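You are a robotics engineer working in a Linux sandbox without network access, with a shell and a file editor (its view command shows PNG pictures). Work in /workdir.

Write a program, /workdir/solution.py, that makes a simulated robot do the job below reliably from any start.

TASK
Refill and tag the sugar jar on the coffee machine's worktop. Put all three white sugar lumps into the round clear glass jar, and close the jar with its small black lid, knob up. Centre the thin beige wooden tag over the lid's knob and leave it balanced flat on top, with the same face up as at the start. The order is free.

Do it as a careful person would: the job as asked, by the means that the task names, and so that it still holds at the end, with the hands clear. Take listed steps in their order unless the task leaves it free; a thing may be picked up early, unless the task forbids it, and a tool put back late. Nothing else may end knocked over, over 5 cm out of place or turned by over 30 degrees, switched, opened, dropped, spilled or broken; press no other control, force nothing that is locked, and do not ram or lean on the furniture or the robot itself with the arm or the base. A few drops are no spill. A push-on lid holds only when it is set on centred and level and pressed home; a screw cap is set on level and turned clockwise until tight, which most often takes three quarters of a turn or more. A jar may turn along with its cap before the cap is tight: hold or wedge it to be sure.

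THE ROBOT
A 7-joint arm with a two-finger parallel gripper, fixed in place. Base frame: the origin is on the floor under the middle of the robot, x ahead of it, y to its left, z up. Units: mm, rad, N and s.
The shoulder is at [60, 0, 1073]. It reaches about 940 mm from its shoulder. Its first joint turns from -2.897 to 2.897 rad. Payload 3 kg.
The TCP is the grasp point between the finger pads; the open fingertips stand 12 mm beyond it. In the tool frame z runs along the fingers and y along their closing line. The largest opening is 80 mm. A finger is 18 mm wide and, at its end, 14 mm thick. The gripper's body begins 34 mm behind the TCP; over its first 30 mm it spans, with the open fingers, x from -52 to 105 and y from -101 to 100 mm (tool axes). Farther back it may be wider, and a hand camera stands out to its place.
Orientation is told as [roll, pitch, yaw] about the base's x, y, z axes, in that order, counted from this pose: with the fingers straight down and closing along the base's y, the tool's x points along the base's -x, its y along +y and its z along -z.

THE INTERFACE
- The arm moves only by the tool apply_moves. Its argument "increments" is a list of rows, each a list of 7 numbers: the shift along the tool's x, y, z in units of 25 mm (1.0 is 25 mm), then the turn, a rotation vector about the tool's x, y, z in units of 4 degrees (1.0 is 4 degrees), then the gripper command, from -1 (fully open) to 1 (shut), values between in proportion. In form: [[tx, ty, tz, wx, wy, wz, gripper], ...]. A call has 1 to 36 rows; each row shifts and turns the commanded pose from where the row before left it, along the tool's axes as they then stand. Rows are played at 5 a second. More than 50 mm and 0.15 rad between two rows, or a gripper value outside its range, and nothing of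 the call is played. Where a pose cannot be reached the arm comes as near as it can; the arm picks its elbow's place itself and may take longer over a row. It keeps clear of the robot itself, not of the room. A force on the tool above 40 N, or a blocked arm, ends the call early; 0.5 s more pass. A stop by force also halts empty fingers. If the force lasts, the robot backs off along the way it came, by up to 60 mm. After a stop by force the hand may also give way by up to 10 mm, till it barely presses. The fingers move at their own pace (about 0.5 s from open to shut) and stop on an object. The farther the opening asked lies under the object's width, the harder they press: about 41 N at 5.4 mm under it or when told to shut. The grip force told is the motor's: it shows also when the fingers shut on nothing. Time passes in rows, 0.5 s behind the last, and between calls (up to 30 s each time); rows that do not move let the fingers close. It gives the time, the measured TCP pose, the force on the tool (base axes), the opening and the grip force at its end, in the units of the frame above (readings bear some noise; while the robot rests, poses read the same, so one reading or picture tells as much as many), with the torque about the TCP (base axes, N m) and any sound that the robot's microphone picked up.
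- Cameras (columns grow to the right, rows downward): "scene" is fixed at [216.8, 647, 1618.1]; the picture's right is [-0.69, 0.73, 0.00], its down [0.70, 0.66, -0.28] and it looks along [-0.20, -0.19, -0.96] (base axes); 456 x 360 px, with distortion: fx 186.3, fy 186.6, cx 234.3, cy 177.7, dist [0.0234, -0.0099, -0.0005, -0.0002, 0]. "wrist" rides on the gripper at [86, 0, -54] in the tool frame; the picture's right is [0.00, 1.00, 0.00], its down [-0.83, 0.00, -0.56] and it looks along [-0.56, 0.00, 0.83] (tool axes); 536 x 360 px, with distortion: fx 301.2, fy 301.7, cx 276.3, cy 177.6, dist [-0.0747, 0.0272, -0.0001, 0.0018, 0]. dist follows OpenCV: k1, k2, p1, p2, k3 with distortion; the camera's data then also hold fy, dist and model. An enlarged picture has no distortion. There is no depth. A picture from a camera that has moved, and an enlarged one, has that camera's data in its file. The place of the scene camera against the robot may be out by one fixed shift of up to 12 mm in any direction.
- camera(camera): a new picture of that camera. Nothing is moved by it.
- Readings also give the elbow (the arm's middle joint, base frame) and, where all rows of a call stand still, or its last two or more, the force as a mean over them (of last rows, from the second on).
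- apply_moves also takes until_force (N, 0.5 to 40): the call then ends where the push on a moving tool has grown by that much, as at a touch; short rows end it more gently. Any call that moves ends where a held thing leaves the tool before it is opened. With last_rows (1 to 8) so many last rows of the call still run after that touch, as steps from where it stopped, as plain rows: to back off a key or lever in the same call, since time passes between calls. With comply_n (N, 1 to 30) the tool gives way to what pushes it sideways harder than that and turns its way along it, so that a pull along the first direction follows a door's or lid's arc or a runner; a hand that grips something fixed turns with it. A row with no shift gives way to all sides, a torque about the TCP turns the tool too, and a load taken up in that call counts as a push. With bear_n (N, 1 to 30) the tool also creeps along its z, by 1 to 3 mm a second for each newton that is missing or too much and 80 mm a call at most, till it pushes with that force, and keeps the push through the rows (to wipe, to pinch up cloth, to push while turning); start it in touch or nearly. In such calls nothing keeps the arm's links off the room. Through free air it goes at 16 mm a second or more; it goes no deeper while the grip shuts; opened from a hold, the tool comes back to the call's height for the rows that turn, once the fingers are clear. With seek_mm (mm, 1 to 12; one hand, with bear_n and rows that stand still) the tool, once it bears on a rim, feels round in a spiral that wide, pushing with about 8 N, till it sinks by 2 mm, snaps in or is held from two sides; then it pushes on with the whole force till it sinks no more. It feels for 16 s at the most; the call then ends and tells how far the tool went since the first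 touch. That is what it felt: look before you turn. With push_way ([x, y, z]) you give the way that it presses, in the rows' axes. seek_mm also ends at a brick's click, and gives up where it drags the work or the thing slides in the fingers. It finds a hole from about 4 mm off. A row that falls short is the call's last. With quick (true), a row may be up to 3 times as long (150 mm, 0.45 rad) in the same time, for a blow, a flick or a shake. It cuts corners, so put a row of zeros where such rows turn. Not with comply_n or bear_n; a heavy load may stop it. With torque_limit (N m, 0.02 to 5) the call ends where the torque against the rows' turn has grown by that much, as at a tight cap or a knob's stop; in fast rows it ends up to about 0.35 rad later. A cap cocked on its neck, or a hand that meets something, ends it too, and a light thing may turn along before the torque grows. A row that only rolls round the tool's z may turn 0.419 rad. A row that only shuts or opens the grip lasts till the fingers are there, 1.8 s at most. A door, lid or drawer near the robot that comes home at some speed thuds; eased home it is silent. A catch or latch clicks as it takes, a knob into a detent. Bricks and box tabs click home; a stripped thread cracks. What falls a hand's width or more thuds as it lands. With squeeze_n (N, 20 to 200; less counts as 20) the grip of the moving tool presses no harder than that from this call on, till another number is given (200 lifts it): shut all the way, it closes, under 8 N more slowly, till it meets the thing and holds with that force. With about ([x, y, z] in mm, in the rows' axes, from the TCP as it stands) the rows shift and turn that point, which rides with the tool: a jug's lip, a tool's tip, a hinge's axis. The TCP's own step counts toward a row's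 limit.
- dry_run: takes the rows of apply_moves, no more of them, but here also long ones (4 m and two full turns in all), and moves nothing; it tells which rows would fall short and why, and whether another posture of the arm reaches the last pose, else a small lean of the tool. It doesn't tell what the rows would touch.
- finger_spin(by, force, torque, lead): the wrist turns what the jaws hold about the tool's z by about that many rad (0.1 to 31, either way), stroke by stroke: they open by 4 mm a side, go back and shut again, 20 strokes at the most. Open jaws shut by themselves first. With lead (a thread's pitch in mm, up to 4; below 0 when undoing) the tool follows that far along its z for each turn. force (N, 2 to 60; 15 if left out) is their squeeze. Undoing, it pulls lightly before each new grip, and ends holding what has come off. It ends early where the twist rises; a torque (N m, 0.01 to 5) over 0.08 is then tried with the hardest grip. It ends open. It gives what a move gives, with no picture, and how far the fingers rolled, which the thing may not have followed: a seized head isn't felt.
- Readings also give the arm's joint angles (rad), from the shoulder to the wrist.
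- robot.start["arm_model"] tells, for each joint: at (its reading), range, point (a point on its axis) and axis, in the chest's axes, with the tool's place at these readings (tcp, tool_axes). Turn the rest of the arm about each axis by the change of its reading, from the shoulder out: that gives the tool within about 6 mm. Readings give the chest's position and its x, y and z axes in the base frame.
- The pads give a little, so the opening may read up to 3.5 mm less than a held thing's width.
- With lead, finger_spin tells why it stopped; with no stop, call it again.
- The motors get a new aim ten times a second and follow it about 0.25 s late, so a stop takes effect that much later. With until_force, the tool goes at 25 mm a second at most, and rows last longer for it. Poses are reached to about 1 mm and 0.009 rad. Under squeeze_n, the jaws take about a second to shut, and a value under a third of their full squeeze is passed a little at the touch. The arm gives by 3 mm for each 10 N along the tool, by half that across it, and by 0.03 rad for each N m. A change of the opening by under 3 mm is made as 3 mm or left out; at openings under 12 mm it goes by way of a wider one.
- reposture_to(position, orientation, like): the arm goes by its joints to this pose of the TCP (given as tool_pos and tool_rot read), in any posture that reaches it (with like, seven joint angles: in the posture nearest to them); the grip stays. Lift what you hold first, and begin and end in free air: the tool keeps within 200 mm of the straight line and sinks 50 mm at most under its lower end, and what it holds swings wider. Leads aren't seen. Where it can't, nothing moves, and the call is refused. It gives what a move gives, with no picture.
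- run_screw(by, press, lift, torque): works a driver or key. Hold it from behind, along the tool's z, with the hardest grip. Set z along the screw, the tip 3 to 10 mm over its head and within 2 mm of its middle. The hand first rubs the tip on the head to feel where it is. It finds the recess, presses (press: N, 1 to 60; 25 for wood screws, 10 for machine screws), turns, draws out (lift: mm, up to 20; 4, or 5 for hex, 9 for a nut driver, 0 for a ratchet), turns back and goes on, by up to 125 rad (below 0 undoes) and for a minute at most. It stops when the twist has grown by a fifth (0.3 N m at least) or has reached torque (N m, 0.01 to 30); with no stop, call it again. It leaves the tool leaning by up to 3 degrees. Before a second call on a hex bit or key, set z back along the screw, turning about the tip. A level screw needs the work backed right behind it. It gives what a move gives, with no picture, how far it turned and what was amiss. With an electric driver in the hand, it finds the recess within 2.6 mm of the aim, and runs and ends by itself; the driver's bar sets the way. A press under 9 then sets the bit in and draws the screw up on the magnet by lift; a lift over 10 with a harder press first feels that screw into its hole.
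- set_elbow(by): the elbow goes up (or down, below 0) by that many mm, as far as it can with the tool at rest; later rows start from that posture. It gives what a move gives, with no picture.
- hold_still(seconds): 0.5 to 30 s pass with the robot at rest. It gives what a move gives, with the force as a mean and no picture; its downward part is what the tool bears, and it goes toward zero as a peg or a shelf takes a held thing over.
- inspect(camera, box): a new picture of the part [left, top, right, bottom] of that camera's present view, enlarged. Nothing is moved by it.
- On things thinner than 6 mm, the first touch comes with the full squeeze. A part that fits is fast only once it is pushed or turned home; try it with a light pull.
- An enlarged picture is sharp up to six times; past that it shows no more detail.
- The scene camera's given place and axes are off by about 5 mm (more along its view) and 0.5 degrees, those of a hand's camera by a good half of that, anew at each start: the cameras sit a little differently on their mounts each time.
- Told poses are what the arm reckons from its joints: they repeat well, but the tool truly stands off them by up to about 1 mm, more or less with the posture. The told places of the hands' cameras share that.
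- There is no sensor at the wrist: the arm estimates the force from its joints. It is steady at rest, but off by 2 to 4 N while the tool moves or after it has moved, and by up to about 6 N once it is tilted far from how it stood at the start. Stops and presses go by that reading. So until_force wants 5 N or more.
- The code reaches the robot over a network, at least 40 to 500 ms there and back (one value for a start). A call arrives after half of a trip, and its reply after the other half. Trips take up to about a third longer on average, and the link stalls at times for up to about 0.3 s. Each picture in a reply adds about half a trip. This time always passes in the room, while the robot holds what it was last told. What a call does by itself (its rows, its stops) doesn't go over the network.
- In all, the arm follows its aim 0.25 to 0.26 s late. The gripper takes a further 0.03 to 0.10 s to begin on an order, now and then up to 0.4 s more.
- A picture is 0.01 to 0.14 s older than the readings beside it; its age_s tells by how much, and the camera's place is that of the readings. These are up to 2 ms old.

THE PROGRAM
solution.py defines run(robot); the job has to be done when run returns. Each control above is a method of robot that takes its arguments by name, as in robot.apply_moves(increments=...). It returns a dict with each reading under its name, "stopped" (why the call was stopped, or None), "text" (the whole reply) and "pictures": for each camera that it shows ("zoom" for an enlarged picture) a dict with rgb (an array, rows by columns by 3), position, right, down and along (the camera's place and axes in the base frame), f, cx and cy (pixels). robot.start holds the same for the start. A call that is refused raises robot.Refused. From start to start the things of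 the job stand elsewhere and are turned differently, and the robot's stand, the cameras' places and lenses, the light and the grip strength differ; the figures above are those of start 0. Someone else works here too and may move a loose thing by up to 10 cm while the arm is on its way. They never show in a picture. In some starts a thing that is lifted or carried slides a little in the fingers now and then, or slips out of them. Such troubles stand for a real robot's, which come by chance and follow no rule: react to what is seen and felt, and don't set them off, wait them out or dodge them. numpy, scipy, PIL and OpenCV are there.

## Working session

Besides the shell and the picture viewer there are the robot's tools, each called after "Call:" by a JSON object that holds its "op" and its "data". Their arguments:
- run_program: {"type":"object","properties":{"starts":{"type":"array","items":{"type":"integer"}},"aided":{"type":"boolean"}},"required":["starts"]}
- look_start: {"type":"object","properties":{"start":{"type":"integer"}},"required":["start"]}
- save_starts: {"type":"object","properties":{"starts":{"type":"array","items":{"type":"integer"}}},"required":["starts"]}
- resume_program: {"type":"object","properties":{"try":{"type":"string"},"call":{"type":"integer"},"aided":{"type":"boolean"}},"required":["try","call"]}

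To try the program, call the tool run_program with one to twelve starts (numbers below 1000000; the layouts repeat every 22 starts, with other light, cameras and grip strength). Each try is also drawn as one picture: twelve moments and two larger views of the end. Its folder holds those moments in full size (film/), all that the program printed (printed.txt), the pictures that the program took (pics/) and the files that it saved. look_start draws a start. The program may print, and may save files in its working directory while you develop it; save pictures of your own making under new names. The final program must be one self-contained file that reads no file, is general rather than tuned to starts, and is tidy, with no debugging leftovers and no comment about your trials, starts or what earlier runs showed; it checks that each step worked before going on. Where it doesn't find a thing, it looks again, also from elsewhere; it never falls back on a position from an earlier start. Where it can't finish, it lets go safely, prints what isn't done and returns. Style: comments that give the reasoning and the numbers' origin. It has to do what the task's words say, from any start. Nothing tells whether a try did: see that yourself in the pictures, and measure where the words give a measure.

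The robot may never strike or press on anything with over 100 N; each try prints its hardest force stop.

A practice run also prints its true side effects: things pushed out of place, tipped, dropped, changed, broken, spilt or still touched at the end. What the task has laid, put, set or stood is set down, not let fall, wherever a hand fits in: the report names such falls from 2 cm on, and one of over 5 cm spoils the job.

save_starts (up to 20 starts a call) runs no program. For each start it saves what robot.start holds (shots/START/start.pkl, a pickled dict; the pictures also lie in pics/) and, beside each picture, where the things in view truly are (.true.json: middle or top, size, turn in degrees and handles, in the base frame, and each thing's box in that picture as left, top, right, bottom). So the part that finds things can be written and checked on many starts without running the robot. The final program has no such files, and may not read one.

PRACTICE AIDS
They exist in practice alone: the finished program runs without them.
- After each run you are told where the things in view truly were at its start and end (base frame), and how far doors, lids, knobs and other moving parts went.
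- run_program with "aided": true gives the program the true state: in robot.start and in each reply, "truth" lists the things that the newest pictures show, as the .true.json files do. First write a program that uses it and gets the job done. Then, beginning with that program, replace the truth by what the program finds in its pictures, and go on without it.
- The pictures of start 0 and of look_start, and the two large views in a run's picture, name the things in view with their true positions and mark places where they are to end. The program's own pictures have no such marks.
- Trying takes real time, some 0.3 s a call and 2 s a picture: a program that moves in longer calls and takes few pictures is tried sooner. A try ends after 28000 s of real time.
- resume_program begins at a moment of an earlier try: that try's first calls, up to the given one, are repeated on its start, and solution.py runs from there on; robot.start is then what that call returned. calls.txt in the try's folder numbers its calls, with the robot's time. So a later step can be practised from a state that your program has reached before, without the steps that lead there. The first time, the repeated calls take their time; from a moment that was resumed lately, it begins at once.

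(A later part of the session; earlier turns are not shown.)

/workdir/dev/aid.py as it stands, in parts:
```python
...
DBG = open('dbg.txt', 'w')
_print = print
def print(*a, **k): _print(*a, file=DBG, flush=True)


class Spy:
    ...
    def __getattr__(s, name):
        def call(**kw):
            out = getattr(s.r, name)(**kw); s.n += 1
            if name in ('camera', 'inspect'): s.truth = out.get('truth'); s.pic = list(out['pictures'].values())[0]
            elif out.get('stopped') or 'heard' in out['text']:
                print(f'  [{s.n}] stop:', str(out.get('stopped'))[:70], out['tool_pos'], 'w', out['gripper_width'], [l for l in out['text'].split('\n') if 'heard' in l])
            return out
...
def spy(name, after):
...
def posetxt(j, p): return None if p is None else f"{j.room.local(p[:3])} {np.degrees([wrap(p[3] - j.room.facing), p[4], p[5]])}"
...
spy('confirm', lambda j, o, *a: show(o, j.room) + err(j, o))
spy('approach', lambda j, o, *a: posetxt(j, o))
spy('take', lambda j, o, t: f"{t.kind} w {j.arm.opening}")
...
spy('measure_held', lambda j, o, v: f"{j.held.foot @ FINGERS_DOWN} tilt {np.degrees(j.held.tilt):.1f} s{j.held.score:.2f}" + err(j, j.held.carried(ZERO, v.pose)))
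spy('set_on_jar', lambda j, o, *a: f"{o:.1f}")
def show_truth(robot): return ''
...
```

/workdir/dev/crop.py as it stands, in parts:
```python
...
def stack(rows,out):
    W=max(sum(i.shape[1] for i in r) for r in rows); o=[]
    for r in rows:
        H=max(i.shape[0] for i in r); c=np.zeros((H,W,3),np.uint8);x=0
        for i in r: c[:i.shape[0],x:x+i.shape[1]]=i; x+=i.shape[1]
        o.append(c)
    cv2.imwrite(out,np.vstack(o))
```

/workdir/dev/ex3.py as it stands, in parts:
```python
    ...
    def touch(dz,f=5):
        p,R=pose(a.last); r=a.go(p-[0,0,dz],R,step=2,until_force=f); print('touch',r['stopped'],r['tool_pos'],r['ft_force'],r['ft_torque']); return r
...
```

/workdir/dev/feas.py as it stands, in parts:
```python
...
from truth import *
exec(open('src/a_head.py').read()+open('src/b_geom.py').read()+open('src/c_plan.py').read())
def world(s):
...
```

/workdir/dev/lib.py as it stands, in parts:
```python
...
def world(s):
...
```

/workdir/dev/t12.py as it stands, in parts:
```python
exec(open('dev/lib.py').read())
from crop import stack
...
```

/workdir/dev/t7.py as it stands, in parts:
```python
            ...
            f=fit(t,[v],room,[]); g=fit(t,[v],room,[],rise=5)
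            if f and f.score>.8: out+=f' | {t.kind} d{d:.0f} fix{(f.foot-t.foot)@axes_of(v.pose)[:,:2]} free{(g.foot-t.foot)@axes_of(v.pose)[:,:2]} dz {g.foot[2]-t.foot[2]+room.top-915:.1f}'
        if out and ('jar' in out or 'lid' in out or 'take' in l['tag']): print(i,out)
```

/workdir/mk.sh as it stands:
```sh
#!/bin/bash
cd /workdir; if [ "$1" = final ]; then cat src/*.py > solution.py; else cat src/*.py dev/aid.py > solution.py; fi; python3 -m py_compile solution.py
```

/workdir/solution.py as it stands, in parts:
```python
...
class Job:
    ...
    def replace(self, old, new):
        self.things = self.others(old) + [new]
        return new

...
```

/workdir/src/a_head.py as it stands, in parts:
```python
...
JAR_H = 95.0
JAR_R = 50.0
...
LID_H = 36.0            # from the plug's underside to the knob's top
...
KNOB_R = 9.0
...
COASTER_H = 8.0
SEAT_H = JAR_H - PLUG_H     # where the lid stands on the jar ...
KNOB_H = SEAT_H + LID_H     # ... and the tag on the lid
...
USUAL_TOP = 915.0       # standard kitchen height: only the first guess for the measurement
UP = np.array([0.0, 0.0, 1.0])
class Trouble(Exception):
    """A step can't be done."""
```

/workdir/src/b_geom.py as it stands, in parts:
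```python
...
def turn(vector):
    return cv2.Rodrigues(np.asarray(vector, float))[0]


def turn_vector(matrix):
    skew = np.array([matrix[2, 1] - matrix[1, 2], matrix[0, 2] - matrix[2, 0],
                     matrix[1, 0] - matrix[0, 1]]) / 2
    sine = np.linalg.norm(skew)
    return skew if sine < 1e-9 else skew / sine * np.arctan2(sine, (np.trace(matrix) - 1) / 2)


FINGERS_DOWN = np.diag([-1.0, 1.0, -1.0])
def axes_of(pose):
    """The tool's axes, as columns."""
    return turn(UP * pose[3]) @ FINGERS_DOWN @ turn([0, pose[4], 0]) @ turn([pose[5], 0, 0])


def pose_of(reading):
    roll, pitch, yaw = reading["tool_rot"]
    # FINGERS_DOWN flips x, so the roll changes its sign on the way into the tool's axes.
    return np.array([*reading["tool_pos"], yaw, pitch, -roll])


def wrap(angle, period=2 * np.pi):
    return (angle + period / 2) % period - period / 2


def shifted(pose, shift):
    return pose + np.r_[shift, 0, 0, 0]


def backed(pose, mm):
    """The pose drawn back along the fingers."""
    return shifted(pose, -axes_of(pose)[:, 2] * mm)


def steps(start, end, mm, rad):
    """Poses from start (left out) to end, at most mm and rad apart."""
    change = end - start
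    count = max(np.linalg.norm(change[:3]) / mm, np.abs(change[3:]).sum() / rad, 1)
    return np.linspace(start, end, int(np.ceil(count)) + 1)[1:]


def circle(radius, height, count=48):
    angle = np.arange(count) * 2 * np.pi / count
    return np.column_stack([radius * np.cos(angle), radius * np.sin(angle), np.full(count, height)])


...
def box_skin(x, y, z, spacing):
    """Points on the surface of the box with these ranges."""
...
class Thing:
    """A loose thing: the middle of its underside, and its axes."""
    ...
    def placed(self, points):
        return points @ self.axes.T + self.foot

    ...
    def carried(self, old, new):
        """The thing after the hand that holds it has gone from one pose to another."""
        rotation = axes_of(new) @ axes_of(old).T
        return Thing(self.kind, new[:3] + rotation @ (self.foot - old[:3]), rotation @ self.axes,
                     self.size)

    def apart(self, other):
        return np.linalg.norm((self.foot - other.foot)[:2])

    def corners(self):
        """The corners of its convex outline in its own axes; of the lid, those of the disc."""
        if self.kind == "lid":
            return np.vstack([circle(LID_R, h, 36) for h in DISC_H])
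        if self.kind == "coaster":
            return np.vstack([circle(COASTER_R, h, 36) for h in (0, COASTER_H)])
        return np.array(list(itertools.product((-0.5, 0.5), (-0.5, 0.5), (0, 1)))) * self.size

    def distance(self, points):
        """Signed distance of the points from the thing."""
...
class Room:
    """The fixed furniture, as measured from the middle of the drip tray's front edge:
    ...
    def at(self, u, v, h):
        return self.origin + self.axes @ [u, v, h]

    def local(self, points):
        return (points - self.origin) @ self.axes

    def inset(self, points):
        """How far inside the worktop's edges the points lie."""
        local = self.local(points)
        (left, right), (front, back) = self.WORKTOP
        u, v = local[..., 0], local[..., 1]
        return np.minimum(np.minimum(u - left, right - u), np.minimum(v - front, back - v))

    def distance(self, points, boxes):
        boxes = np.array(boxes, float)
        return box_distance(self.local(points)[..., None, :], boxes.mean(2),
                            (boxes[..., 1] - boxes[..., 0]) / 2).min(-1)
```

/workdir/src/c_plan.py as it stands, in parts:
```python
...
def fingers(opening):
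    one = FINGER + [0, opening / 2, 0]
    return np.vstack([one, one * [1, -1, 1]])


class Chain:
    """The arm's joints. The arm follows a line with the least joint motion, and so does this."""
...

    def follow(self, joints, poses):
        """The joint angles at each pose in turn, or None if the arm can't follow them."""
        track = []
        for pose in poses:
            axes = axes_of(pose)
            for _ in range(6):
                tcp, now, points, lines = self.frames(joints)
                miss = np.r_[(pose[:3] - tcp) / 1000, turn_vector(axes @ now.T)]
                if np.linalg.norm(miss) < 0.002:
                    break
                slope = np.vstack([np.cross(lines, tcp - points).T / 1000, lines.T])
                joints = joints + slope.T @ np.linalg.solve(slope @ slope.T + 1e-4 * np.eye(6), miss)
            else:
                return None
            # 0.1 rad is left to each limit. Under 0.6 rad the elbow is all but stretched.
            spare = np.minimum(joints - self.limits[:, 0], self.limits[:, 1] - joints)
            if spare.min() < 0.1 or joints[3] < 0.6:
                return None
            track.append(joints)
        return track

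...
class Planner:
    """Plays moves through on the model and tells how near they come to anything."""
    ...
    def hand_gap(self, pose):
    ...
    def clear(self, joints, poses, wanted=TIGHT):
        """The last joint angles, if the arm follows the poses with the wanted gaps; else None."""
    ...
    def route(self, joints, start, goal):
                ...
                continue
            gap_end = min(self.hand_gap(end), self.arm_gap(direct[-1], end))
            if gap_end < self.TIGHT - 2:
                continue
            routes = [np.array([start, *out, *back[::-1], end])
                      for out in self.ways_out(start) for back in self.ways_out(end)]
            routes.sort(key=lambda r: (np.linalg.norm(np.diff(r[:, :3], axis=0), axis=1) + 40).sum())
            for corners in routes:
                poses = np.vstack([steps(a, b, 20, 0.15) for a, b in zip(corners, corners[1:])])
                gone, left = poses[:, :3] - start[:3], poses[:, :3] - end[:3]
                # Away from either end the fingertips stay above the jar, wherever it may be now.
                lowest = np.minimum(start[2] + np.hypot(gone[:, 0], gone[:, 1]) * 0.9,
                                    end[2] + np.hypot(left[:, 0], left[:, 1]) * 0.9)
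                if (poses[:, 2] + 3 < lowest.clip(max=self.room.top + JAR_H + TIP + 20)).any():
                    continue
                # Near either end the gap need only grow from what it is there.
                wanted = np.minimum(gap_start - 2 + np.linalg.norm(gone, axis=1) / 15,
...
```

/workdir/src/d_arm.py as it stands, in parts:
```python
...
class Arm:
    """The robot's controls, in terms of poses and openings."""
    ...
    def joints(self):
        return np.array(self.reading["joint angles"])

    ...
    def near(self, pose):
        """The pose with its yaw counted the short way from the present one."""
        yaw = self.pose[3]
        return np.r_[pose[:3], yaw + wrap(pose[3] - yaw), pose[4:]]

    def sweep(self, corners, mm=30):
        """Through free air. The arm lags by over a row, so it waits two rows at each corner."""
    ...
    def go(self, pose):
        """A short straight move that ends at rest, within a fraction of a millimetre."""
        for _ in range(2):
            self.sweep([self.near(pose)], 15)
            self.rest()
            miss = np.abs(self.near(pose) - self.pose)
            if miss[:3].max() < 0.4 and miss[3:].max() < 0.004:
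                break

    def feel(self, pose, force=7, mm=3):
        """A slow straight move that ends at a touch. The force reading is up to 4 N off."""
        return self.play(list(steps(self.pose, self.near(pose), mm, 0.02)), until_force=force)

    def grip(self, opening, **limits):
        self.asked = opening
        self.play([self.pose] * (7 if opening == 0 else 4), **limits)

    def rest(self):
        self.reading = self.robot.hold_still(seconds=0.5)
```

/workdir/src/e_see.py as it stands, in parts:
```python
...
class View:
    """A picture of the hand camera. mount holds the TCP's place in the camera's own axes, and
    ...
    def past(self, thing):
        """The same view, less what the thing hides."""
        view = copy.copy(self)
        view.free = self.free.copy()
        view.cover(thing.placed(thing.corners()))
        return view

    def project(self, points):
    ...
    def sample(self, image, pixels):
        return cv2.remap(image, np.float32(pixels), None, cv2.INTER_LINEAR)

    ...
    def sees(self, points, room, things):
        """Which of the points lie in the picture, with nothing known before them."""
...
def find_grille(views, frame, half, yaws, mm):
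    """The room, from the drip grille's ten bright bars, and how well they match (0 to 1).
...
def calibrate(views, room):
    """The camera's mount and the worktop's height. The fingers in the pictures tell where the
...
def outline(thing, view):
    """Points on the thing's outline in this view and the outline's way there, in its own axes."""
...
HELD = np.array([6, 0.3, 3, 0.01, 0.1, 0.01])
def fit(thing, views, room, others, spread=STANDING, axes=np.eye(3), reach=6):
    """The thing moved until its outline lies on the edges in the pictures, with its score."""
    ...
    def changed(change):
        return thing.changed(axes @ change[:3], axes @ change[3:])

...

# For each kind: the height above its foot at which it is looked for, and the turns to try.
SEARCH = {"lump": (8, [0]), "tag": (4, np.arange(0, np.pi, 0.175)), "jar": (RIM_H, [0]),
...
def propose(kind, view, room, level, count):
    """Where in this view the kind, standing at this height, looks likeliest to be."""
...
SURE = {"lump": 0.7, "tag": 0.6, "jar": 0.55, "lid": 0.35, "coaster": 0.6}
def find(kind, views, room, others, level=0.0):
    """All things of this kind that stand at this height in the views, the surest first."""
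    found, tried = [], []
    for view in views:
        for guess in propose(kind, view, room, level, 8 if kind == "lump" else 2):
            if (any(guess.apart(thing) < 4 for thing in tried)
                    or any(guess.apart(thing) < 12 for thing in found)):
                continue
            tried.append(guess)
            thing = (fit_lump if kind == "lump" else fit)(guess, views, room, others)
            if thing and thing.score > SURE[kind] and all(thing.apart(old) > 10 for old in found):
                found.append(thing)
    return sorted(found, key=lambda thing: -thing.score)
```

View /tmp/s.png

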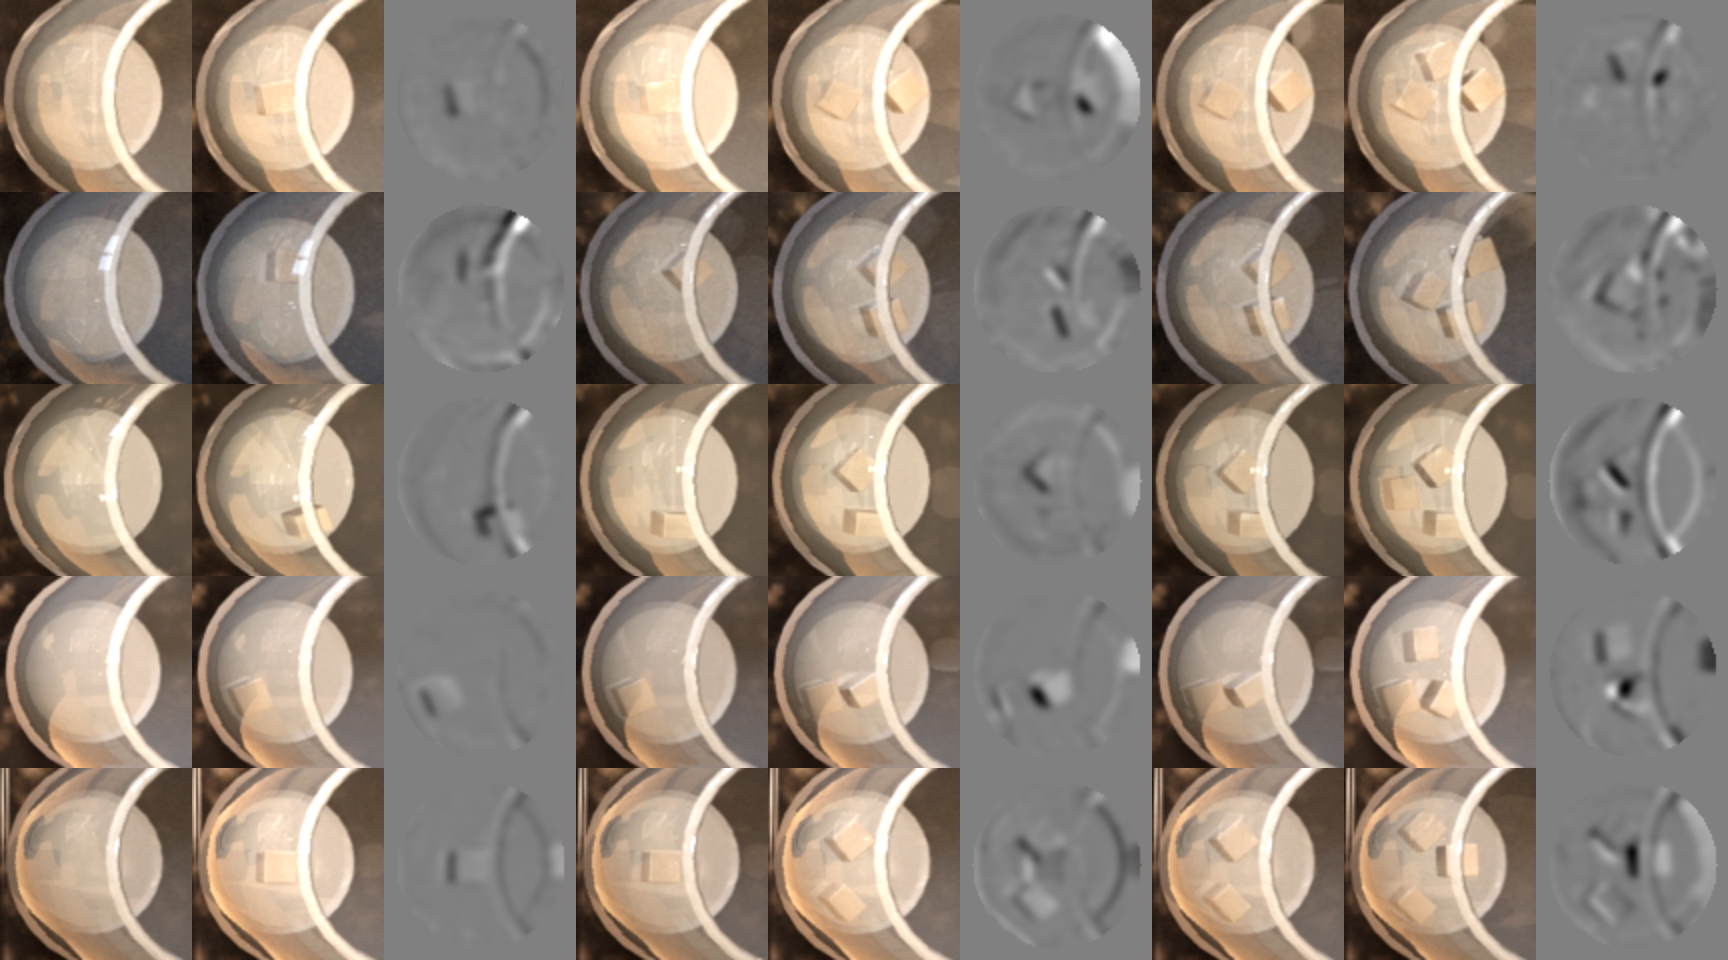

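```bash
cd /workdir && cp -r src src_v1 && python3 - <<'E'
import re
p='src/e_see.py'; s=open(p).read()
s=s.replace('''# For each kind: the height above its foot at which it is looked for''','''def match_held_lid(lid, view):
    """The lid in the fingers is as dark as the worktop behind it, so single edges mislead.
    Its whole outline is tried at all small slides and swings instead."""
    axes = axes_of(view.pose)

    def toward_camera(points):
        return (lid.placed(points) - lid.foot) @ axes[:, 0]

    disc, ways = outline(lid, view)
    disc = np.vstack([disc + ways * mm for mm in (-2, 0, 2)])
    knob, face = circle(KNOB_R, LID_H - 0.5), circle(26, 12)
    points = np.vstack([disc, knob])
    ways = np.vstack([ways, ways, ways, np.cross(UP, knob) / KNOB_R])
    pixels = view.project(lid.placed(points))
    # The fingers leave the disc's near half in view, and between them the far side of the knob.
    used = (np.r_[toward_camera(disc) > -12, toward_camera(knob) < -6]
            & (view.sample(view.free, pixels[None])[0] > 0))
    normals = (view.project(lid.placed(points + ways * 0.1)) - pixels)[used, ::-1] * [1, -1]
    normals /= np.linalg.norm(normals, axis=1)[:, None]
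    x, y, z = ((lid.placed(points[used]) - view.pose[:3]) @ axes).T
    # With bright parts cut off, the jar's rim draws no more than a speckle does.
    face = view.project(lid.placed(face[toward_camera(face) > 5]))
    shade = np.median(view.sample(view.grey, face[None]))
    image = np.minimum(view.grey, 1.5 * shade + 10) / (shade + 20)
    best = np.zeros(3)      # the slide along the tool's x and z, and the swing
    for blur, step, counts in ((1.5, 1, (12, 8, 9)), (1, 0.3, (7, 7, 7))):
        smooth = cv2.GaussianBlur(image, (0, 0), blur)
        slopes = np.dstack([cv2.Sobel(smooth, -1, 1, 0), cv2.Sobel(smooth, -1, 0, 1)]) * blur / 3.2
        changes = np.array(list(itertools.product(*(range(-n, n + 1) for n in counts))))
        changes = best + changes * [0.8, 0.8, 0.025] * step
        along, down, swing = changes.T[..., None]
        moved = np.stack([np.cos(swing) * x + np.sin(swing) * z + along, y + 0 * swing,
                          np.cos(swing) * z - np.sin(swing) * x + down], -1)
        across = view.sample(slopes, view.project(moved @ axes.T + view.pose[:3])) * normals
        scores = np.sqrt(np.abs(across.sum(-1))).mean(1)
        best = changes[scores.argmax()]
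    swing = axes[:, 1] * best[2]
    arm = lid.foot - view.pose[:3]
    found = lid.changed(turn(swing) @ arm - arm + axes @ [best[0], 0, best[1]], swing)
    found.score = scores.max()
    return found


# For each kind: the height above its foot at which it is looked for''')
s=s.replace('''propose(kind, view, room, level, 8 if kind == "lump" else 2)''','''propose(kind, view, room, level, {"lump": 8, "lid": 6}.get(kind, 3))''')
open(p,'w').write(s)

p='src/c_plan.py'; s=open(p).read()
s=s.replace('''        track = []
        for pose in poses:
            axes = axes_of(pose)''','''        track, least = [], min(self.spare(joints) - 0.01, 0.1)
        for pose in poses:
            axes = axes_of(pose)''')
s=s.replace('''            # 0.1 rad is left to each limit. Under 0.6 rad the elbow is all but stretched.
            spare = np.minimum(joints - self.limits[:, 0], self.limits[:, 1] - joints)
            if spare.min() < 0.1 or joints[3] < 0.6:
                return None
''','''            if self.spare(joints) < least:
                return None
''')
s=s.replace('''    def follow(self, joints, poses):
        """The joint angles at each pose in turn, or None if the arm can't follow them."""''','''    def spare(self, joints):
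        """The least angle left to a limit. Under 0.5 rad the elbow is all but stretched."""
        return min(*(joints - self.limits[:, 0]), *(self.limits[:, 1] - joints), joints[3] - 0.5)

    def follow(self, joints, poses):
        """The joint angles at each pose in turn, or None if they come within 0.1 rad of a limit."""''')
s=s.replace('''poses = np.vstack([steps(a, b, 20, 0.15) for a, b in zip(corners, corners[1:])])''','''poses = path(corners, 20, 0.15)''')
open(p,'w').write(s)

p='src/b_geom.py'; s=open(p).read()
s=s.replace('''def circle(radius''','''def path(corners, mm, rad):
    return np.vstack([steps(a, b, mm, rad) for a, b in zip(corners, corners[1:])])


def circle(radius''')
open(p,'w').write(s)

p='src/d_arm.py'; s=open(p).read()
s=s.replace('''        """A short straight move that ends at rest, within a fraction of a millimetre."""
        for _ in range(2):
            self.sweep([self.near(pose)], 15)
''','''        """A careful straight move that ends at rest, within a fraction of a millimetre."""
        for _ in range(2):
            if self.feel(pose, 12, 5):
                raise Trouble("the hand met something on its way")
''')
open(p,'w').write(s)
E
cat > src/f_job.py <<'E'
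# ------------------------------------------------------------------------------------- the job

# Places to look over the worktop from: u, v, h, yaw from facing the wall, pitch. The first three
# show all of it; the others look behind things, and vary the posture for the calibration.
LOOKOUTS = [(0, -230, 365, 0, 0), (170, -170, 300, 0.7, 0), (-170, -190, 300, -0.7, 0),
            (-170, -60, 230, 0, 0.3), (-30, -180, 200, 0, -0.35), (190, -60, 230, 0, 0.3)]
HOVER = 135.0   # with the TCP this high, the fingertips are above the jar
ZERO = np.zeros(6)


def grasps(thing, room):
    """The ways to take the thing: how awkward each is, and its poses at the hover and the grip."""
    if thing.kind == "lump":
        # Up to 0.4 rad askew, the shutting pads turn a lump square to themselves.
        yaws = [(thing.yaw + k * np.pi / 2 + off, abs(off)) for k in range(4)
                for off in (0, -0.2, 0.2, -0.4, 0.4)]
        # With more roll than this the higher pad would pass over the lump.
        pitches, rolls = np.linspace(-0.7, 0.7, 9), (0, -0.1, 0.1)
    elif thing.kind == "tag":
        yaws, pitches, rolls = [(thing.yaw, 0), (thing.yaw + np.pi, 0)], (0, -0.15, 0.15), [0]
    else:
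        yaws, pitches, rolls = [(room.facing + k * np.pi / 6, 0) for k in range(12)], [0], [0]
    found = []
    for (yaw, askew), pitch, roll in itertools.product(yaws, pitches, rolls):
        pose = np.r_[thing.foot, yaw, pitch, roll]
        if thing.kind == "lid":
            pose[2] += LID_H - 4        # the pads cover the knob down to 3 mm above the disc
        else:
            # The pads' ends take the thing's middle, with the fingertips 3 mm off the worktop.
            pose = backed(shifted(pose, UP * thing.size[2] / 2), 8)
            pose[2] = thing.foot[2] + 3 - (fingers(30) @ axes_of(pose).T)[:, 2].min()
        cost = abs(pitch) + 4 * abs(roll) + 1.5 * askew + 0.1 * abs(wrap(yaw - room.facing))
        found.append((cost, [backed(pose, max(room.top + HOVER - pose[2], 30)), pose]))
    return found


def pose_over(place, yaw, held):
    """The pose at which a held thing (given for the ZERO pose) stands level on the place."""
    x, y, z = FINGERS_DOWN @ held.axes[:, 2]
    pose = np.array([0, 0, 0, yaw, np.arctan2(x, np.hypot(y, z)), np.arctan(y / z)])
    return shifted(pose, place - held.carried(ZERO, pose).foot)


class Job:
    # For each kind: the opening to come with, the squeeze, and the widths that tell of a good hold.
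    GRIPS = {"lump": (30, 20, (9, 20)), "lid": (36, 35, (13, 20)), "tag": (62, 20, (43, 51))}
    TRIES = 6

    def __init__(self, robot):
        self.robot = robot
        self.arm = Arm(robot)
        self.chain = Chain(robot.start)
        self.mount = None
        self.room = None
        self.things = []        # what stands about, as last seen
        self.held = None        # what is in the fingers, as it would lie with the hand at ZERO
        self.source = None      # the grasp with which the last thing was taken off the worktop
        self.filled = 0
        self.closed = self.tagged = False

    # ---- what is known

    def all(self, kind):
        return [thing for thing in self.things if thing.kind == kind]

    def the(self, kind):
        if not self.all(kind):
            raise Trouble(f"the {kind} isn't to be seen")
        return self.all(kind)[0]

    def others(self, *things):
        return [other for other in self.things if other not in things]

    def on_jar(self, thing):
        return thing.foot[2] > self.room.top + JAR_H / 2

    def jar_things(self):
        """The jar, and the lid if that is on it."""
        return [self.the("jar")] + [lid for lid in self.all("lid") if self.on_jar(lid)]

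    # ---- looking

    def look(self, box=None):
        self.arm.rest()
        reply = (self.robot.camera(camera="wrist") if box is None
                 else self.robot.inspect(camera="wrist", box=box))
        picture, = reply["pictures"].values()
        return View(picture, self.arm.pose, self.arm.opening, self.mount)

    def first_views(self):
        """The start's picture; then, for as long as asked, pictures all round."""
        arm = self.arm
        yield View(self.robot.start["pictures"]["wrist"], arm.pose, arm.opening, self.mount)
        # Nothing is known of the room yet. So the hand draws back toward the shoulder, stays
        # high, and turns about the wrist, 200 mm above it.
        shoulder = self.chain.points[0]
        x, y, _ = arm.pose[:3] - shoulder
        bearing, reach = np.arctan2(y, x), np.hypot(x, y)
        wrist = arm.pose[:3] + UP * 200 - np.array([x, y, 0]) * np.clip(1 - 400 / reach, 0, 0.15)
        for pitch, turns in ((-0.3, (0, 0.8, 1.6, -0.8, -1.6)), (0.1, (-1.2, -0.4, 0.4, 1.2))):
            for yaw in bearing + np.array(turns):
                pose = backed(np.r_[wrist, yaw, pitch, 0], -200)
                pose[3] += 2 * np.pi * np.round((arm.pose[3] - yaw) / (2 * np.pi))
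                if self.chain.follow(arm.joints, steps(arm.pose, pose, 30, 0.2)):
                    arm.sweep([pose])
                    yield self.look()
                    yield self.look([134, 70, 402, 250])    # far off, the bars blur unless enlarged

    def find_room(self):
        for view in self.first_views():
            frame = Room(np.r_[view.pose[:2], USUAL_TOP], 0)
            self.room, score = find_grille([view], frame, 760, np.arange(0, np.pi, 0.06), 2)
            # Other things match by up to 0.35.
            if score > 0.45:
                break
        else:
            raise Trouble("the coffee machine isn't to be seen")
        views = self.look_round(LOOKOUTS[:3])
        self.room, score = find_grille(views, self.room, 110, np.arange(-0.07, 0.07, 0.01), 1)
        self.take_stock(views)
        views += self.look_round(LOOKOUTS[3:])
        self.mount, self.room.origin[2] = calibrate(views, self.room)
        self.room, _ = find_grille(views, self.room, 90, np.arange(-0.03, 0.03, 0.003), 0.5)
        self.take_stock(views)

    def look_round(self, lookouts):
        """The views from those of the lookouts that the arm can reach."""
        views = []
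        for u, v, h, yaw, pitch in lookouts:
            pose = np.r_[self.room.at(u, v, h), self.room.facing + yaw, pitch, 0]
            route = self.planner(self.things).route(self.arm.joints, self.arm.pose, pose)
            if route:
                self.arm.sweep(route[0])
                views.append(self.look())
        return views

    def find_jar(self, views):
        """The open jar; or the jar and the lid on it; or nothing."""
        found = find("jar", views, self.room, [])[:1]
        if not found and self.source is not None:
            for lid in find("lid", views, self.room, [], SEAT_H)[:1]:
                found = [Thing("jar", lid.foot - UP * SEAT_H), lid]
        return found

    def take_stock(self, views):
        if not views:
            raise Trouble("there is no way to look over the worktop")
        room = self.room
        things = self.find_jar(views)
        lidded = len(things) == 2
        self.closed = self.closed and len(things) != 1
        things += find("coaster", views, room, things)[:1]
        if not lidded:
            things += find("lid", views, room, things, COASTER_H)[:1]
        things += (find("tag", views, room, things) or find("tag", views, room, [], KNOB_H))[:1]
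        self.things = things + [lump for lump in find("lump", views, room, things)
                                if all(thing.distance(lump.foot + UP * 6) > 3 for thing in things)]

    def survey(self):
        """Looks everything over anew; if something is missing, from more places."""
        views = self.look_round(LOOKOUTS[:3])
        self.take_stock(views)
        if (not all(self.all(kind) for kind in ("jar", "lid", "tag"))
                or not self.closed and len(self.all("lump")) + self.filled < 3):
            self.take_stock(views + self.look_round(LOOKOUTS[3:]))

    def confirm(self, thing, view):
        """Measures the thing again where it was last seen."""
        beside = [other for other in self.things if other.apart(thing) > 20]
        found = fit(thing, [view], self.room, beside)
        if found is None or found.score < 0.8 * SURE[thing.kind]:
            if view.sees(thing.placed(outline(thing, view)[0]), self.room, beside).mean() < 0.4:
                return thing
            raise Trouble(f"the {thing.kind} is no longer where it was")
        self.things = self.others(thing) + [found]
        return found

    def mind_jar(self, view):
        """The jar is the one loose thing that is tall enough to be in the hand's way."""
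        found = self.find_jar([view])
        if found and found[0].apart(self.the("jar")) > 8:
            raise Trouble("the jar is no longer where it was")

    def past_load(self, view):
        return view.past(self.held.carried(ZERO, view.pose)) if self.held else view

    def measure_jar(self, view):
        """Measures the jar by its rim, or by its lid. Returns whether it stood where expected."""
        old = self.jar_things()
        found = fit(old[-1], [self.past_load(view)], self.room, [])
        if found is None or found.score < SURE[found.kind]:
            return False
        self.things = self.others(*old) + [found]
        if found.kind == "lid":
            self.things.append(Thing("jar", found.foot - UP * SEAT_H))
        return True

    def seek_jar(self):
        """Looks for the jar from higher up, with the load kept over the worktop."""
        old = self.jar_things()
        u, v, _ = self.room.local(old[0].foot)
        for lookout in ((u, min(v + 30, -40), 260, 0, 0.1), (u, -150, 260, 0, 0),
                        (u / 2, -120, 300, -u / 400, 0)):
            found = self.find_jar([self.past_load(view) for view in self.look_round([lookout])])
            if len(found) == len(old):
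                self.things = self.others(*old) + found
                return
        raise Trouble("the jar isn't to be seen")

    def measure_held(self, view):
        """Where the load lies in the fingers now: it may have slid, or swung about the pads."""
        guess = self.held.carried(ZERO, view.pose)
        if guess.kind == "lid":
            found = match_held_lid(guess, view)
        else:
            found = fit(guess, [view], self.room, [], HELD, axes_of(view.pose), 8)
        if found is None or found.score < 0.45:
            raise Trouble(f"the {guess.kind} isn't to be seen in the fingers")
        # The lid's match is good to 2 mm and 4 degrees: within that, the grasp tells it better.
        if (guess.kind != "lid" or np.linalg.norm(found.foot - guess.foot) > 2.5
                or found.axes[:, 2] @ guess.axes[:, 2] < np.cos(0.1)):
            self.held = found.carried(view.pose, ZERO)

    # ---- taking and carrying

    def planner(self, things):
        load = None
        if self.held and self.held.kind != "lump":
            x, y, _ = self.held.corners().max(0)
            load = self.held.placed(box_skin((-x, x), (-y, y), (0, 4), 12)) @ FINGERS_DOWN
        return Planner(self.chain, self.room, things, max(self.arm.opening, self.arm.asked), load)

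    def plan(self, choices, things, aims):
        """Each choice is an awkwardness and a line of poses, from a hover on. Finds the best one
        that the arm can reach and follow, touching none of the things but the aims.
        Returns the route to its hover and its line, or None."""
        close = self.planner([thing for thing in things if thing not in aims])
        # Each mm of gap that is missing to twice the least counts like 2 degrees of lean.
        ranked = [(cost + 0.035 * max(2 * close.TIGHT - close.hand_gap(line[-1]), 0), line)
                  for cost, line in choices]
        for _, line in sorted(ranked, key=lambda choice: choice[0]):
            poses = np.vstack([line[0], path(line, 15, 1)])
            if all(close.hand_gap(pose) >= close.TIGHT for pose in poses[::-1]):
                route = self.planner(things).route(self.arm.joints, self.arm.pose, line[0])
                if route and close.clear(route[1], poses) is not None:
                    return route[0], line
        return None

    def approach(self, choices, aims):
        """Goes to the hover of the best choice, and returns its line."""
        plan = self.plan(choices, self.things, aims)
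        if plan is None:
            raise Trouble("the hand finds no room")
        self.arm.sweep(plan[0])
        return plan[1]

    def check_way(self, pose, aims):
        """A pose that was corrected after a closer look may use up half of the least gap."""
        poses = steps(self.arm.pose, self.arm.near(pose), 15, 0.1)
        planner = self.planner(self.others(*aims))
        if planner.clear(self.arm.joints, poses, planner.TIGHT / 2) is None:
            raise Trouble("the hand's way is no longer clear")

    def make_room(self, thing):
        """Slides the jar aside by 40 mm, so that the hand fits in at the thing beside it."""
        arm, room, jar = self.arm, self.room, self.the("jar")
        away = np.arctan2(*(jar.foot - thing.foot)[1::-1])
        for bearing in away + np.array(sorted(np.arange(-6, 7) * np.pi / 12, key=abs)):
            way = turn(UP * bearing)[:, 0]
            moved = jar.changed(way * 40)
            wall = moved.placed(circle(JAR_R + 8, 2))
            gaps = [room.inset(wall), room.distance(wall, [Room.TRAY] + Room.BREWER + Room.AROUND)]
            if np.min(gaps + [other.distance(wall) for other in self.others(jar)]) < 0:
                continue
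            # Both fingertips push, which steers the jar, and 25 mm up, where it can't tip. The
            # hand leans away to keep its body off the glass. The TCP is then 62 mm from the axis.
            start = np.r_[jar.foot + UP * 30 - way * 72, bearing + np.pi, 0.55, 0]
            line = [backed(start, HOVER - 15), start, shifted(start, way * 50)]
            push = self.plan([(0, line)], self.things, [jar])
            if push and self.plan(grasps(thing, room), self.others(jar) + [moved], [thing]):
                break
        else:
            raise Trouble(f"the hand finds no room at the {thing.kind}")
        arm.sweep(push[0])
        if not self.measure_jar(self.look()) or self.the("jar").apart(jar) > 4:
            raise Trouble("the jar is no longer where it was")
        arm.go(line[1])
        arm.feel(line[2], 15)
        arm.go(shifted(arm.pose, -way * 8))
        self.withdraw()
        self.things = self.others(self.the("jar")) + [moved]
        self.survey()

    def take(self, thing):
        """Goes to the thing, measuring it twice on the way, and lifts it."""
        arm = self.arm
        opening, squeeze, (narrowest, widest) = self.GRIPS[thing.kind]
        hover, grasp = self.approach(grasps(thing, self.room), [thing])
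        rise = np.linalg.norm((hover - grasp)[:3])
        for _ in range(2):
            view = self.look()
            if not self.on_jar(thing):
                self.mind_jar(view)
            old, thing = thing, self.confirm(thing, view)
            grasp = grasp + np.r_[thing.foot - old.foot, wrap(thing.yaw - old.yaw), 0, 0]
            self.check_way(grasp, [thing])
            arm.go(backed(grasp, 30))
        if thing.kind == "tag":
            # The tag is thinner than heights are sure: the fingertips find the worktop by touch.
            arm.feel(shifted(grasp, -UP * 8))
            if arm.pose[2] > grasp[2]:
                raise Trouble("the fingers didn't come down beside the tag")
            arm.sweep([shifted(arm.pose, UP)])
        elif arm.feel(grasp) and arm.pose[2] > grasp[2] + 2:
            raise Trouble(f"the fingers met something on the way to the {thing.kind}")
        held = thing.carried(arm.pose, ZERO)
        held.foot[1] = 0        # the fingers centre it as they shut
        arm.grip(0, squeeze_n=squeeze)
        if not narrowest < arm.opening < widest:
            arm.grip(opening)
            raise Trouble(f"the fingers didn't get the {thing.kind}")
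        self.held, self.things = held, self.others(thing)
        if not self.on_jar(thing):
            self.source = arm.pose
        arm.sweep([backed(arm.pose, 15)], 5)
        arm.sweep([backed(arm.pose, rise - 15)], 20)
        self.check_hold()

    def fetch(self, kind):
        """Takes the thing of this kind that is nearest to the jar; or, if the hand finds no room
        there, the next one. If it finds room at none, the jar has to give way."""
        self.arm.grip(self.GRIPS[kind][0])
        for _ in range(2):
            self.the(kind)
            things = sorted(self.all(kind), key=self.the("jar").apart)
            for thing in things:
                if self.plan(grasps(thing, self.room), self.things, [thing]):
                    return self.take(thing)
            if len(self.jar_things()) > 1 or things[0].apart(self.the("jar")) > 200:
                break
            self.make_room(things[0])
        raise Trouble(f"the hand finds no room at the {kind}")

    def holding(self):
        return self.held is not None and self.arm.opening > 3

    def check_hold(self):
        if not self.holding():
            raise Trouble(f"the {self.held.kind} has slipped out of the fingers")

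    def bring(self, height, hover, load):
        """Carries the load to hover mm above this height over the jar, wherever that is now.
        Returns the view from there."""
        room = self.room
        for _ in range(4):
            jar = self.the("jar")
            choices = []
            for yaw in np.arange(-8, 8) * np.pi / 8:
                # Edges show best with the dark worktop, not the floor, behind jar and load.
                behind = room.inset(jar.foot + turn(UP * (room.facing + yaw))[:, 0] * 150)
                pose = pose_over(jar.foot + UP * height, room.facing + yaw, load)
                choices.append((0.1 * abs(yaw) - min(behind, 60) / 600,
                                [shifted(pose, UP * hover), pose]))
            self.approach(choices, self.jar_things())
            view = self.look()
            self.check_hold()
            if self.measure_jar(view):
                return view
            self.seek_jar()
        raise Trouble("the jar doesn't stay in its place")

    def set_on_jar(self, height, hover, force):
        """Centres the load over the jar and lowers it until it bears.
        Returns by how much it then stands too high."""
        arm = self.arm
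        self.measure_held(self.bring(height, hover, self.held))
        for _ in range(3):
            seat = pose_over(self.the("jar").foot + UP * height, arm.pose[3], self.held)
            self.check_way(seat, self.jar_things())
            arm.go(shifted(seat, UP * 15))
            view = self.look()
            self.check_hold()
            self.measure_held(view)
            load = self.held.carried(ZERO, arm.pose)
            if load.apart(self.the("jar")) < 1.2 and load.tilt < 0.04:
                break
        else:
            raise Trouble(f"the {load.kind} doesn't keep still in the fingers")
        seat = pose_over(self.the("jar").foot + UP * height, arm.pose[3], self.held)
        if not arm.feel(shifted(seat, -UP * 8), force, 2):
            raise Trouble(f"the {load.kind} met nothing to stand on")
        return arm.pose[2] - seat[2]

    def let_go(self, by, rise):
        self.arm.grip(self.arm.opening + by)
        self.held = None
        self.arm.sweep([backed(self.arm.pose, 10)], 4)
        self.arm.sweep([backed(self.arm.pose, rise - 10)], 15)

    # ---- the three steps

    def add_lump(self):
        arm = self.arm
        self.fetch("lump")
        # The fingers widen behind their pads, and meet the rim with the TCP 19 mm below it.
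        # So the hand goes no deeper than 12 mm, and it is centred rather than the lump.
        hand = Thing("lump", ZERO[:3])
        self.bring(JAR_H - 12, 60, hand)
        inside = pose_over(self.the("jar").foot + UP * (JAR_H - 12), arm.pose[3], hand)
        arm.go(shifted(inside, UP * 35))
        self.look()
        if arm.feel(inside) and arm.pose[2] > inside[2] + 6:
            raise Trouble("the fingers met the jar's rim")
        self.look()
        self.check_hold()
        self.let_go(5, 60)
        self.filled += 1

    def fill_jar(self):
        while self.all("lump"):
            self.add_lump()
            if not self.all("lump"):
                self.survey()   # none may be left on the worktop

    def close_jar(self):
        self.fetch("lid")
        # On the rim instead of in the mouth, the plug would stand 6 mm high.
        if self.set_on_jar(SEAT_H, 40, 10) > 3.5:
            raise Trouble("the lid doesn't sink into the jar")
        self.look()
        rim = self.the("jar")
        self.things.append(Thing("lid", rim.foot + UP * SEAT_H))
        self.let_go(14, 40)
        # The plug has 3.5 mm of play in the mouth.
        if not self.measure_jar(self.look()) or self.the("lid").apart(rim) > 4:
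            raise Trouble("the lid doesn't sit in the jar's mouth")
        self.closed = True

    def place_tag(self):
        if not self.closed:
            self.close_jar()
        self.fetch("tag")
        if self.set_on_jar(KNOB_H, 27, 6) > 4:
            raise Trouble("the tag doesn't lie on the knob")
        self.look()
        tag = Thing("tag", self.the("jar").foot + UP * KNOB_H,
                    turn(UP * self.held.carried(ZERO, self.arm.pose).yaw))
        self.things.append(tag)
        self.let_go(14, 27)
        tag = self.confirm(tag, self.look())
        if tag.score < SURE["tag"] or tag.apart(self.the("lid")) > 3:
            raise Trouble("the tag doesn't lie flat and centred")
        for view in self.look_round(LOOKOUTS[:1]):
            self.confirm(tag, view)
        self.tagged = True

    # ---- setbacks

    def withdraw(self):
        """Back along the fingers, the way the hand came, till the fingertips are above the jar."""
        arm = self.arm
        rise = self.room.top + HOVER + 15 - arm.pose[2]
        if rise > 0:
            arm.feel(backed(arm.pose, rise / -axes_of(arm.pose)[2, 2]), 20, 5)

    def put_back(self):
        """Sets the load down where it was taken; there it comes to lie flat again."""
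        line = [backed(self.source, HOVER - 15), self.source]
        self.approach([(0, line)], self.all("coaster"))
        self.arm.feel(backed(self.source, -5), 7, 4)
        if self.arm.pose[2] > self.source[2] + 15:
            raise Trouble(f"the {self.held.kind}'s place is no longer free")
        self.let_go(10, HOVER - 15)

    def clear_hand(self):
        self.arm.rest()
        if not self.holding():
            self.held = None
        self.withdraw()
        if self.held:
            self.put_back()

    def persist(self, step):
        """Does the step. After a setback, it begins anew with an empty hand and a new look."""
        for attempt in range(self.TRIES):
            try:
                if attempt:
                    self.clear_hand()
                    self.survey()
                return step()
            except Trouble as trouble:
                print(f"Setback: {trouble}.")
        self.clear_hand()
        self.survey()

    def work(self):
        self.find_room()
        self.persist(self.fill_jar)
        self.persist(self.close_jar)
        if self.closed:
            self.persist(self.place_tag)

    def undone(self):
        return [words for words, done in (
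            (f"only {self.filled} of the lumps are known to be in the jar", self.filled >= 3),
            ("the jar isn't closed", self.closed),
            ("the tag isn't on the knob", self.tagged)) if not done]


def run(robot):
    job = Job(robot)
    try:
        job.work()
    except Trouble as trouble:
        print(f"Stopped: {trouble}.")
    for words in job.undone():
        print(f"Not done: {words}.")
E
python3 - <<'E'
p='/workdir/dev/aid.py'; s=open(p).read()
s=s.replace("spy('approach', lambda j, o, *a: posetxt(j, o))","spy('approach', lambda j, o, *a: posetxt(j, o[1]))")
s=s.replace("spy('set_on_jar'","""spy('make_room', lambda j, o, *a: '')
spy('put_back', lambda j, o, *a: '')
_match = match_held_lid
def match_held_lid(lid, view):
    f = _match(lid, view); print('   match', (f.foot - lid.foot) @ axes_of(view.pose), f'{np.degrees(turn_vector(f.axes @ lid.axes.T) @ axes_of(view.pose))} {f.score:.2f}'); return f
spy('set_on_jar'""")
s=s.replace("def print(*a, **k): _print(*a, file=DBG, flush=True)","""def print(*a, **k):
    _print(*a, file=DBG, flush=True)
    if str(a[0]).startswith(('Setback', 'Stopped', 'Not done')): _print(str(a[0])[:90])""")
open(p,'w').write(s)
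E
./mk.sh; cat > dev/t13.py <<'E'
exec(open('dev/lib.py').read())
# offline: plan every grasp of every layout, and the push where there is none
class R: pass
for s in [int(x) for x in sys.argv[1:]] or range(22):
    room,T=world(s); r=R(); r.start=start(s); j=Job(r); j.room=room; j.things=T
    def jump(corners):
        q=j.chain.follow(j.arm.joints,path([j.arm.pose,*corners],20,.15))[-1]; p=corners[-1]
        j.arm.reading=dict(j.arm.reading,**{'joint angles':q,'tool_pos':p[:3],'tool_rot':[-p[5],p[4],wrap(p[3])]})
    j.arm.sweep=lambda c,mm=0: jump(c); j.look=lambda: 1
    n=len(j.look_round(LOOKOUTS)); out=f'{s} lookouts {n}'
    for t in T:
        if t.kind in Job.GRIPS:
            j.arm.asked=Job.GRIPS[t.kind][0]; j.arm.reading['gripper_width']=j.arm.asked
            t0=time.time(); p=j.plan(grasps(t,room),T,[t]); out+=f' | {t.kind} '+(str(np.degrees(p[1][1][4:]).round()) if p else 'NONE')+f' {time.time()-t0:.1f}s'
            if not p:
                class Stop(Exception): pass
                def sw(c,mm=0): print('  push hover',room.local(c[-1][:3]),np.degrees(wrap(c[-1][3]-room.yaw+np.pi))); raise Stop
                old=j.arm.sweep; j.arm.sweep=sw; t0=time.time()
                try: j.make_room(t)
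                except (Stop,Trouble) as e: print('  ',repr(e),time.time()-t0)
                j.arm.sweep=old
    print(out)
E
python3 dev/t13.py
```

```text
0 lookouts 6 | lump [0. 0.] 0.9s | lump [-10.   0.] 0.9s | lump [0. 0.] 0.9s | lid [0. 0.] 0.1s | tag [0. 0.] 0.1s
1 lookouts 6 | lump [-10.   0.] 2.8s | lump [10.  6.] 2.1s | lump [0. 0.] 1.0s | lid [0. 0.] 0.1s | tag [0. 0.] 0.1s
2 lookouts 6 | lump [-10.   0.] 1.0s | lump [0. 0.] 1.0s | lump [40.  0.] 4.8s | lid [0. 0.] 0.1s | tag [0. 0.] 0.1s
3 lookouts 6 | lump [0. 0.] 0.7s | lump [0. 0.] 0.6s | lump [0. 0.] 0.6s | lid [0. 0.] 0.0s | tag [0. 0.] 0.0s
4 lookouts 5 | lump [-10.   0.] 0.7s | lump [-10.   0.] 1.4s | lump [0. 0.] 0.7s | lid [0. 0.] 0.0s | tag [0. 0.] 0.1s
5 lookouts 5 | lump [0. 0.] 0.8s | lump [0. 0.] 0.7s | lump [-20.  -6.] 0.9s | lid [0. 0.] 0.0s | tag [0. 0.] 0.1s
   Trouble('the hand finds no room at the lump') 0.0773322582244873
   Trouble('the hand finds no room at the lid') 0.3554081916809082
   Trouble('the hand finds no room at the tag') 0.4036417007446289
6 lookouts 5 | lump [0. 0.] 0.6s | lump NONE 1.1s | lump [0. 0.] 0.6s | lid NONE 0.2s | tag NONE 0.0s
7 lookouts 5 | lump [-10.   0.] 0.7s | lump [-10.   0.] 0.8s | lid [0. 0.] 0.1s | tag [0. 0.] 0.1s | lump [30.  0.] 1.0s
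8 lookouts 6 | lump [0. 0.] 0.8s | lump [0. 0.] 0.7s | lump [-20.   6.] 10.0s | lid [0. 0.] 0.1s | tag [0. 0.] 0.1s
9 lookouts 5 | lump [0. 0.] 0.6s | lump [0. 0.] 0.7s | lump [-10.   0.] 0.8s | lid [0. 0.] 0.0s | tag [0. 0.] 0.1s
10 lookouts 5 | lump [10.  0.] 1.1s | lump [10.  0.] 0.7s | lump [0. 0.] 0.6s | lid [0. 0.] 0.0s | tag [0. 0.] 0.1s
11 lookouts 6 | lump [20.  6.] 4.4s | lump [-10.   0.] 0.6s | lid [0. 0.] 0.0s | tag [0. 0.] 0.0s | lump [0. 0.] 0.6s
   Trouble('the hand finds no room at the tag') 0.258314847946167
12 lookouts 6 | lump [-10.   0.] 1.4s | lump [0. 0.] 0.6s | lump [-20.   0.] 1.0s | lid [0. 0.] 0.0s | tag NONE 0.0s
13 lookouts 6 | lump [-10.   0.] 0.7s | lump [0. 0.] 0.6s | lump [-20.   0.] 0.8s | lid [0. 0.] 0.0s | tag [0. 0.] 0.1s
14 lookouts 6 | lump [-20.   0.] 0.6s | lump [0. 0.] 0.6s | lump [0. 0.] 0.6s | lid [0. 0.] 0.0s | tag [0. 0.] 0.1s
15 lookouts 5 | lump [-20.  -6.] 0.6s | lump [0. 0.] 0.7s | lump [0. 0.] 0.6s | lid [0. 0.] 0.0s | tag [0. 0.] 0.0s
16 lookouts 6 | lump [0. 0.] 0.6s | lump [0. 0.] 0.8s | lump [0. 0.] 0.7s | lid [0. 0.] 0.0s | tag [0. 0.] 0.0s
17 lookouts 6 | lump [0. 0.] 0.7s | lump [0. 0.] 0.9s | lump [0. 0.] 0.7s | lid [0. 0.] 0.0s | tag [-9.  0.] 0.1s
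   Trouble('the hand finds no room at the tag') 1.2994599342346191
18 lookouts 6 | lump [0. 0.] 0.7s | lump [0. 0.] 0.8s | lump [0. 0.] 0.8s | lid [0. 0.] 0.1s | tag NONE 0.0s
19 lookouts 6 | lump [0. 0.] 0.8s | lump [0. 0.] 0.7s | lump [0. 0.] 0.7s | lid [0. 0.] 0.0s | tag [-9.  0.] 0.1s
20 lookouts 6 | lump [0. 0.] 0.7s | lump [0. 0.] 0.7s | lump [0. 0.] 0.7s | lid [0. 0.] 0.1s | tag [0. 0.] 0.1s
   Trouble('the hand finds no room at the tag') 0.6550033092498779
21 lookouts 6 | lump [0. 0.] 0.6s | lump [0. 0.] 0.5s | lump [-20.   6.] 1.2s | lid [0. 0.] 0.0s | tag NONE 0.0s
```

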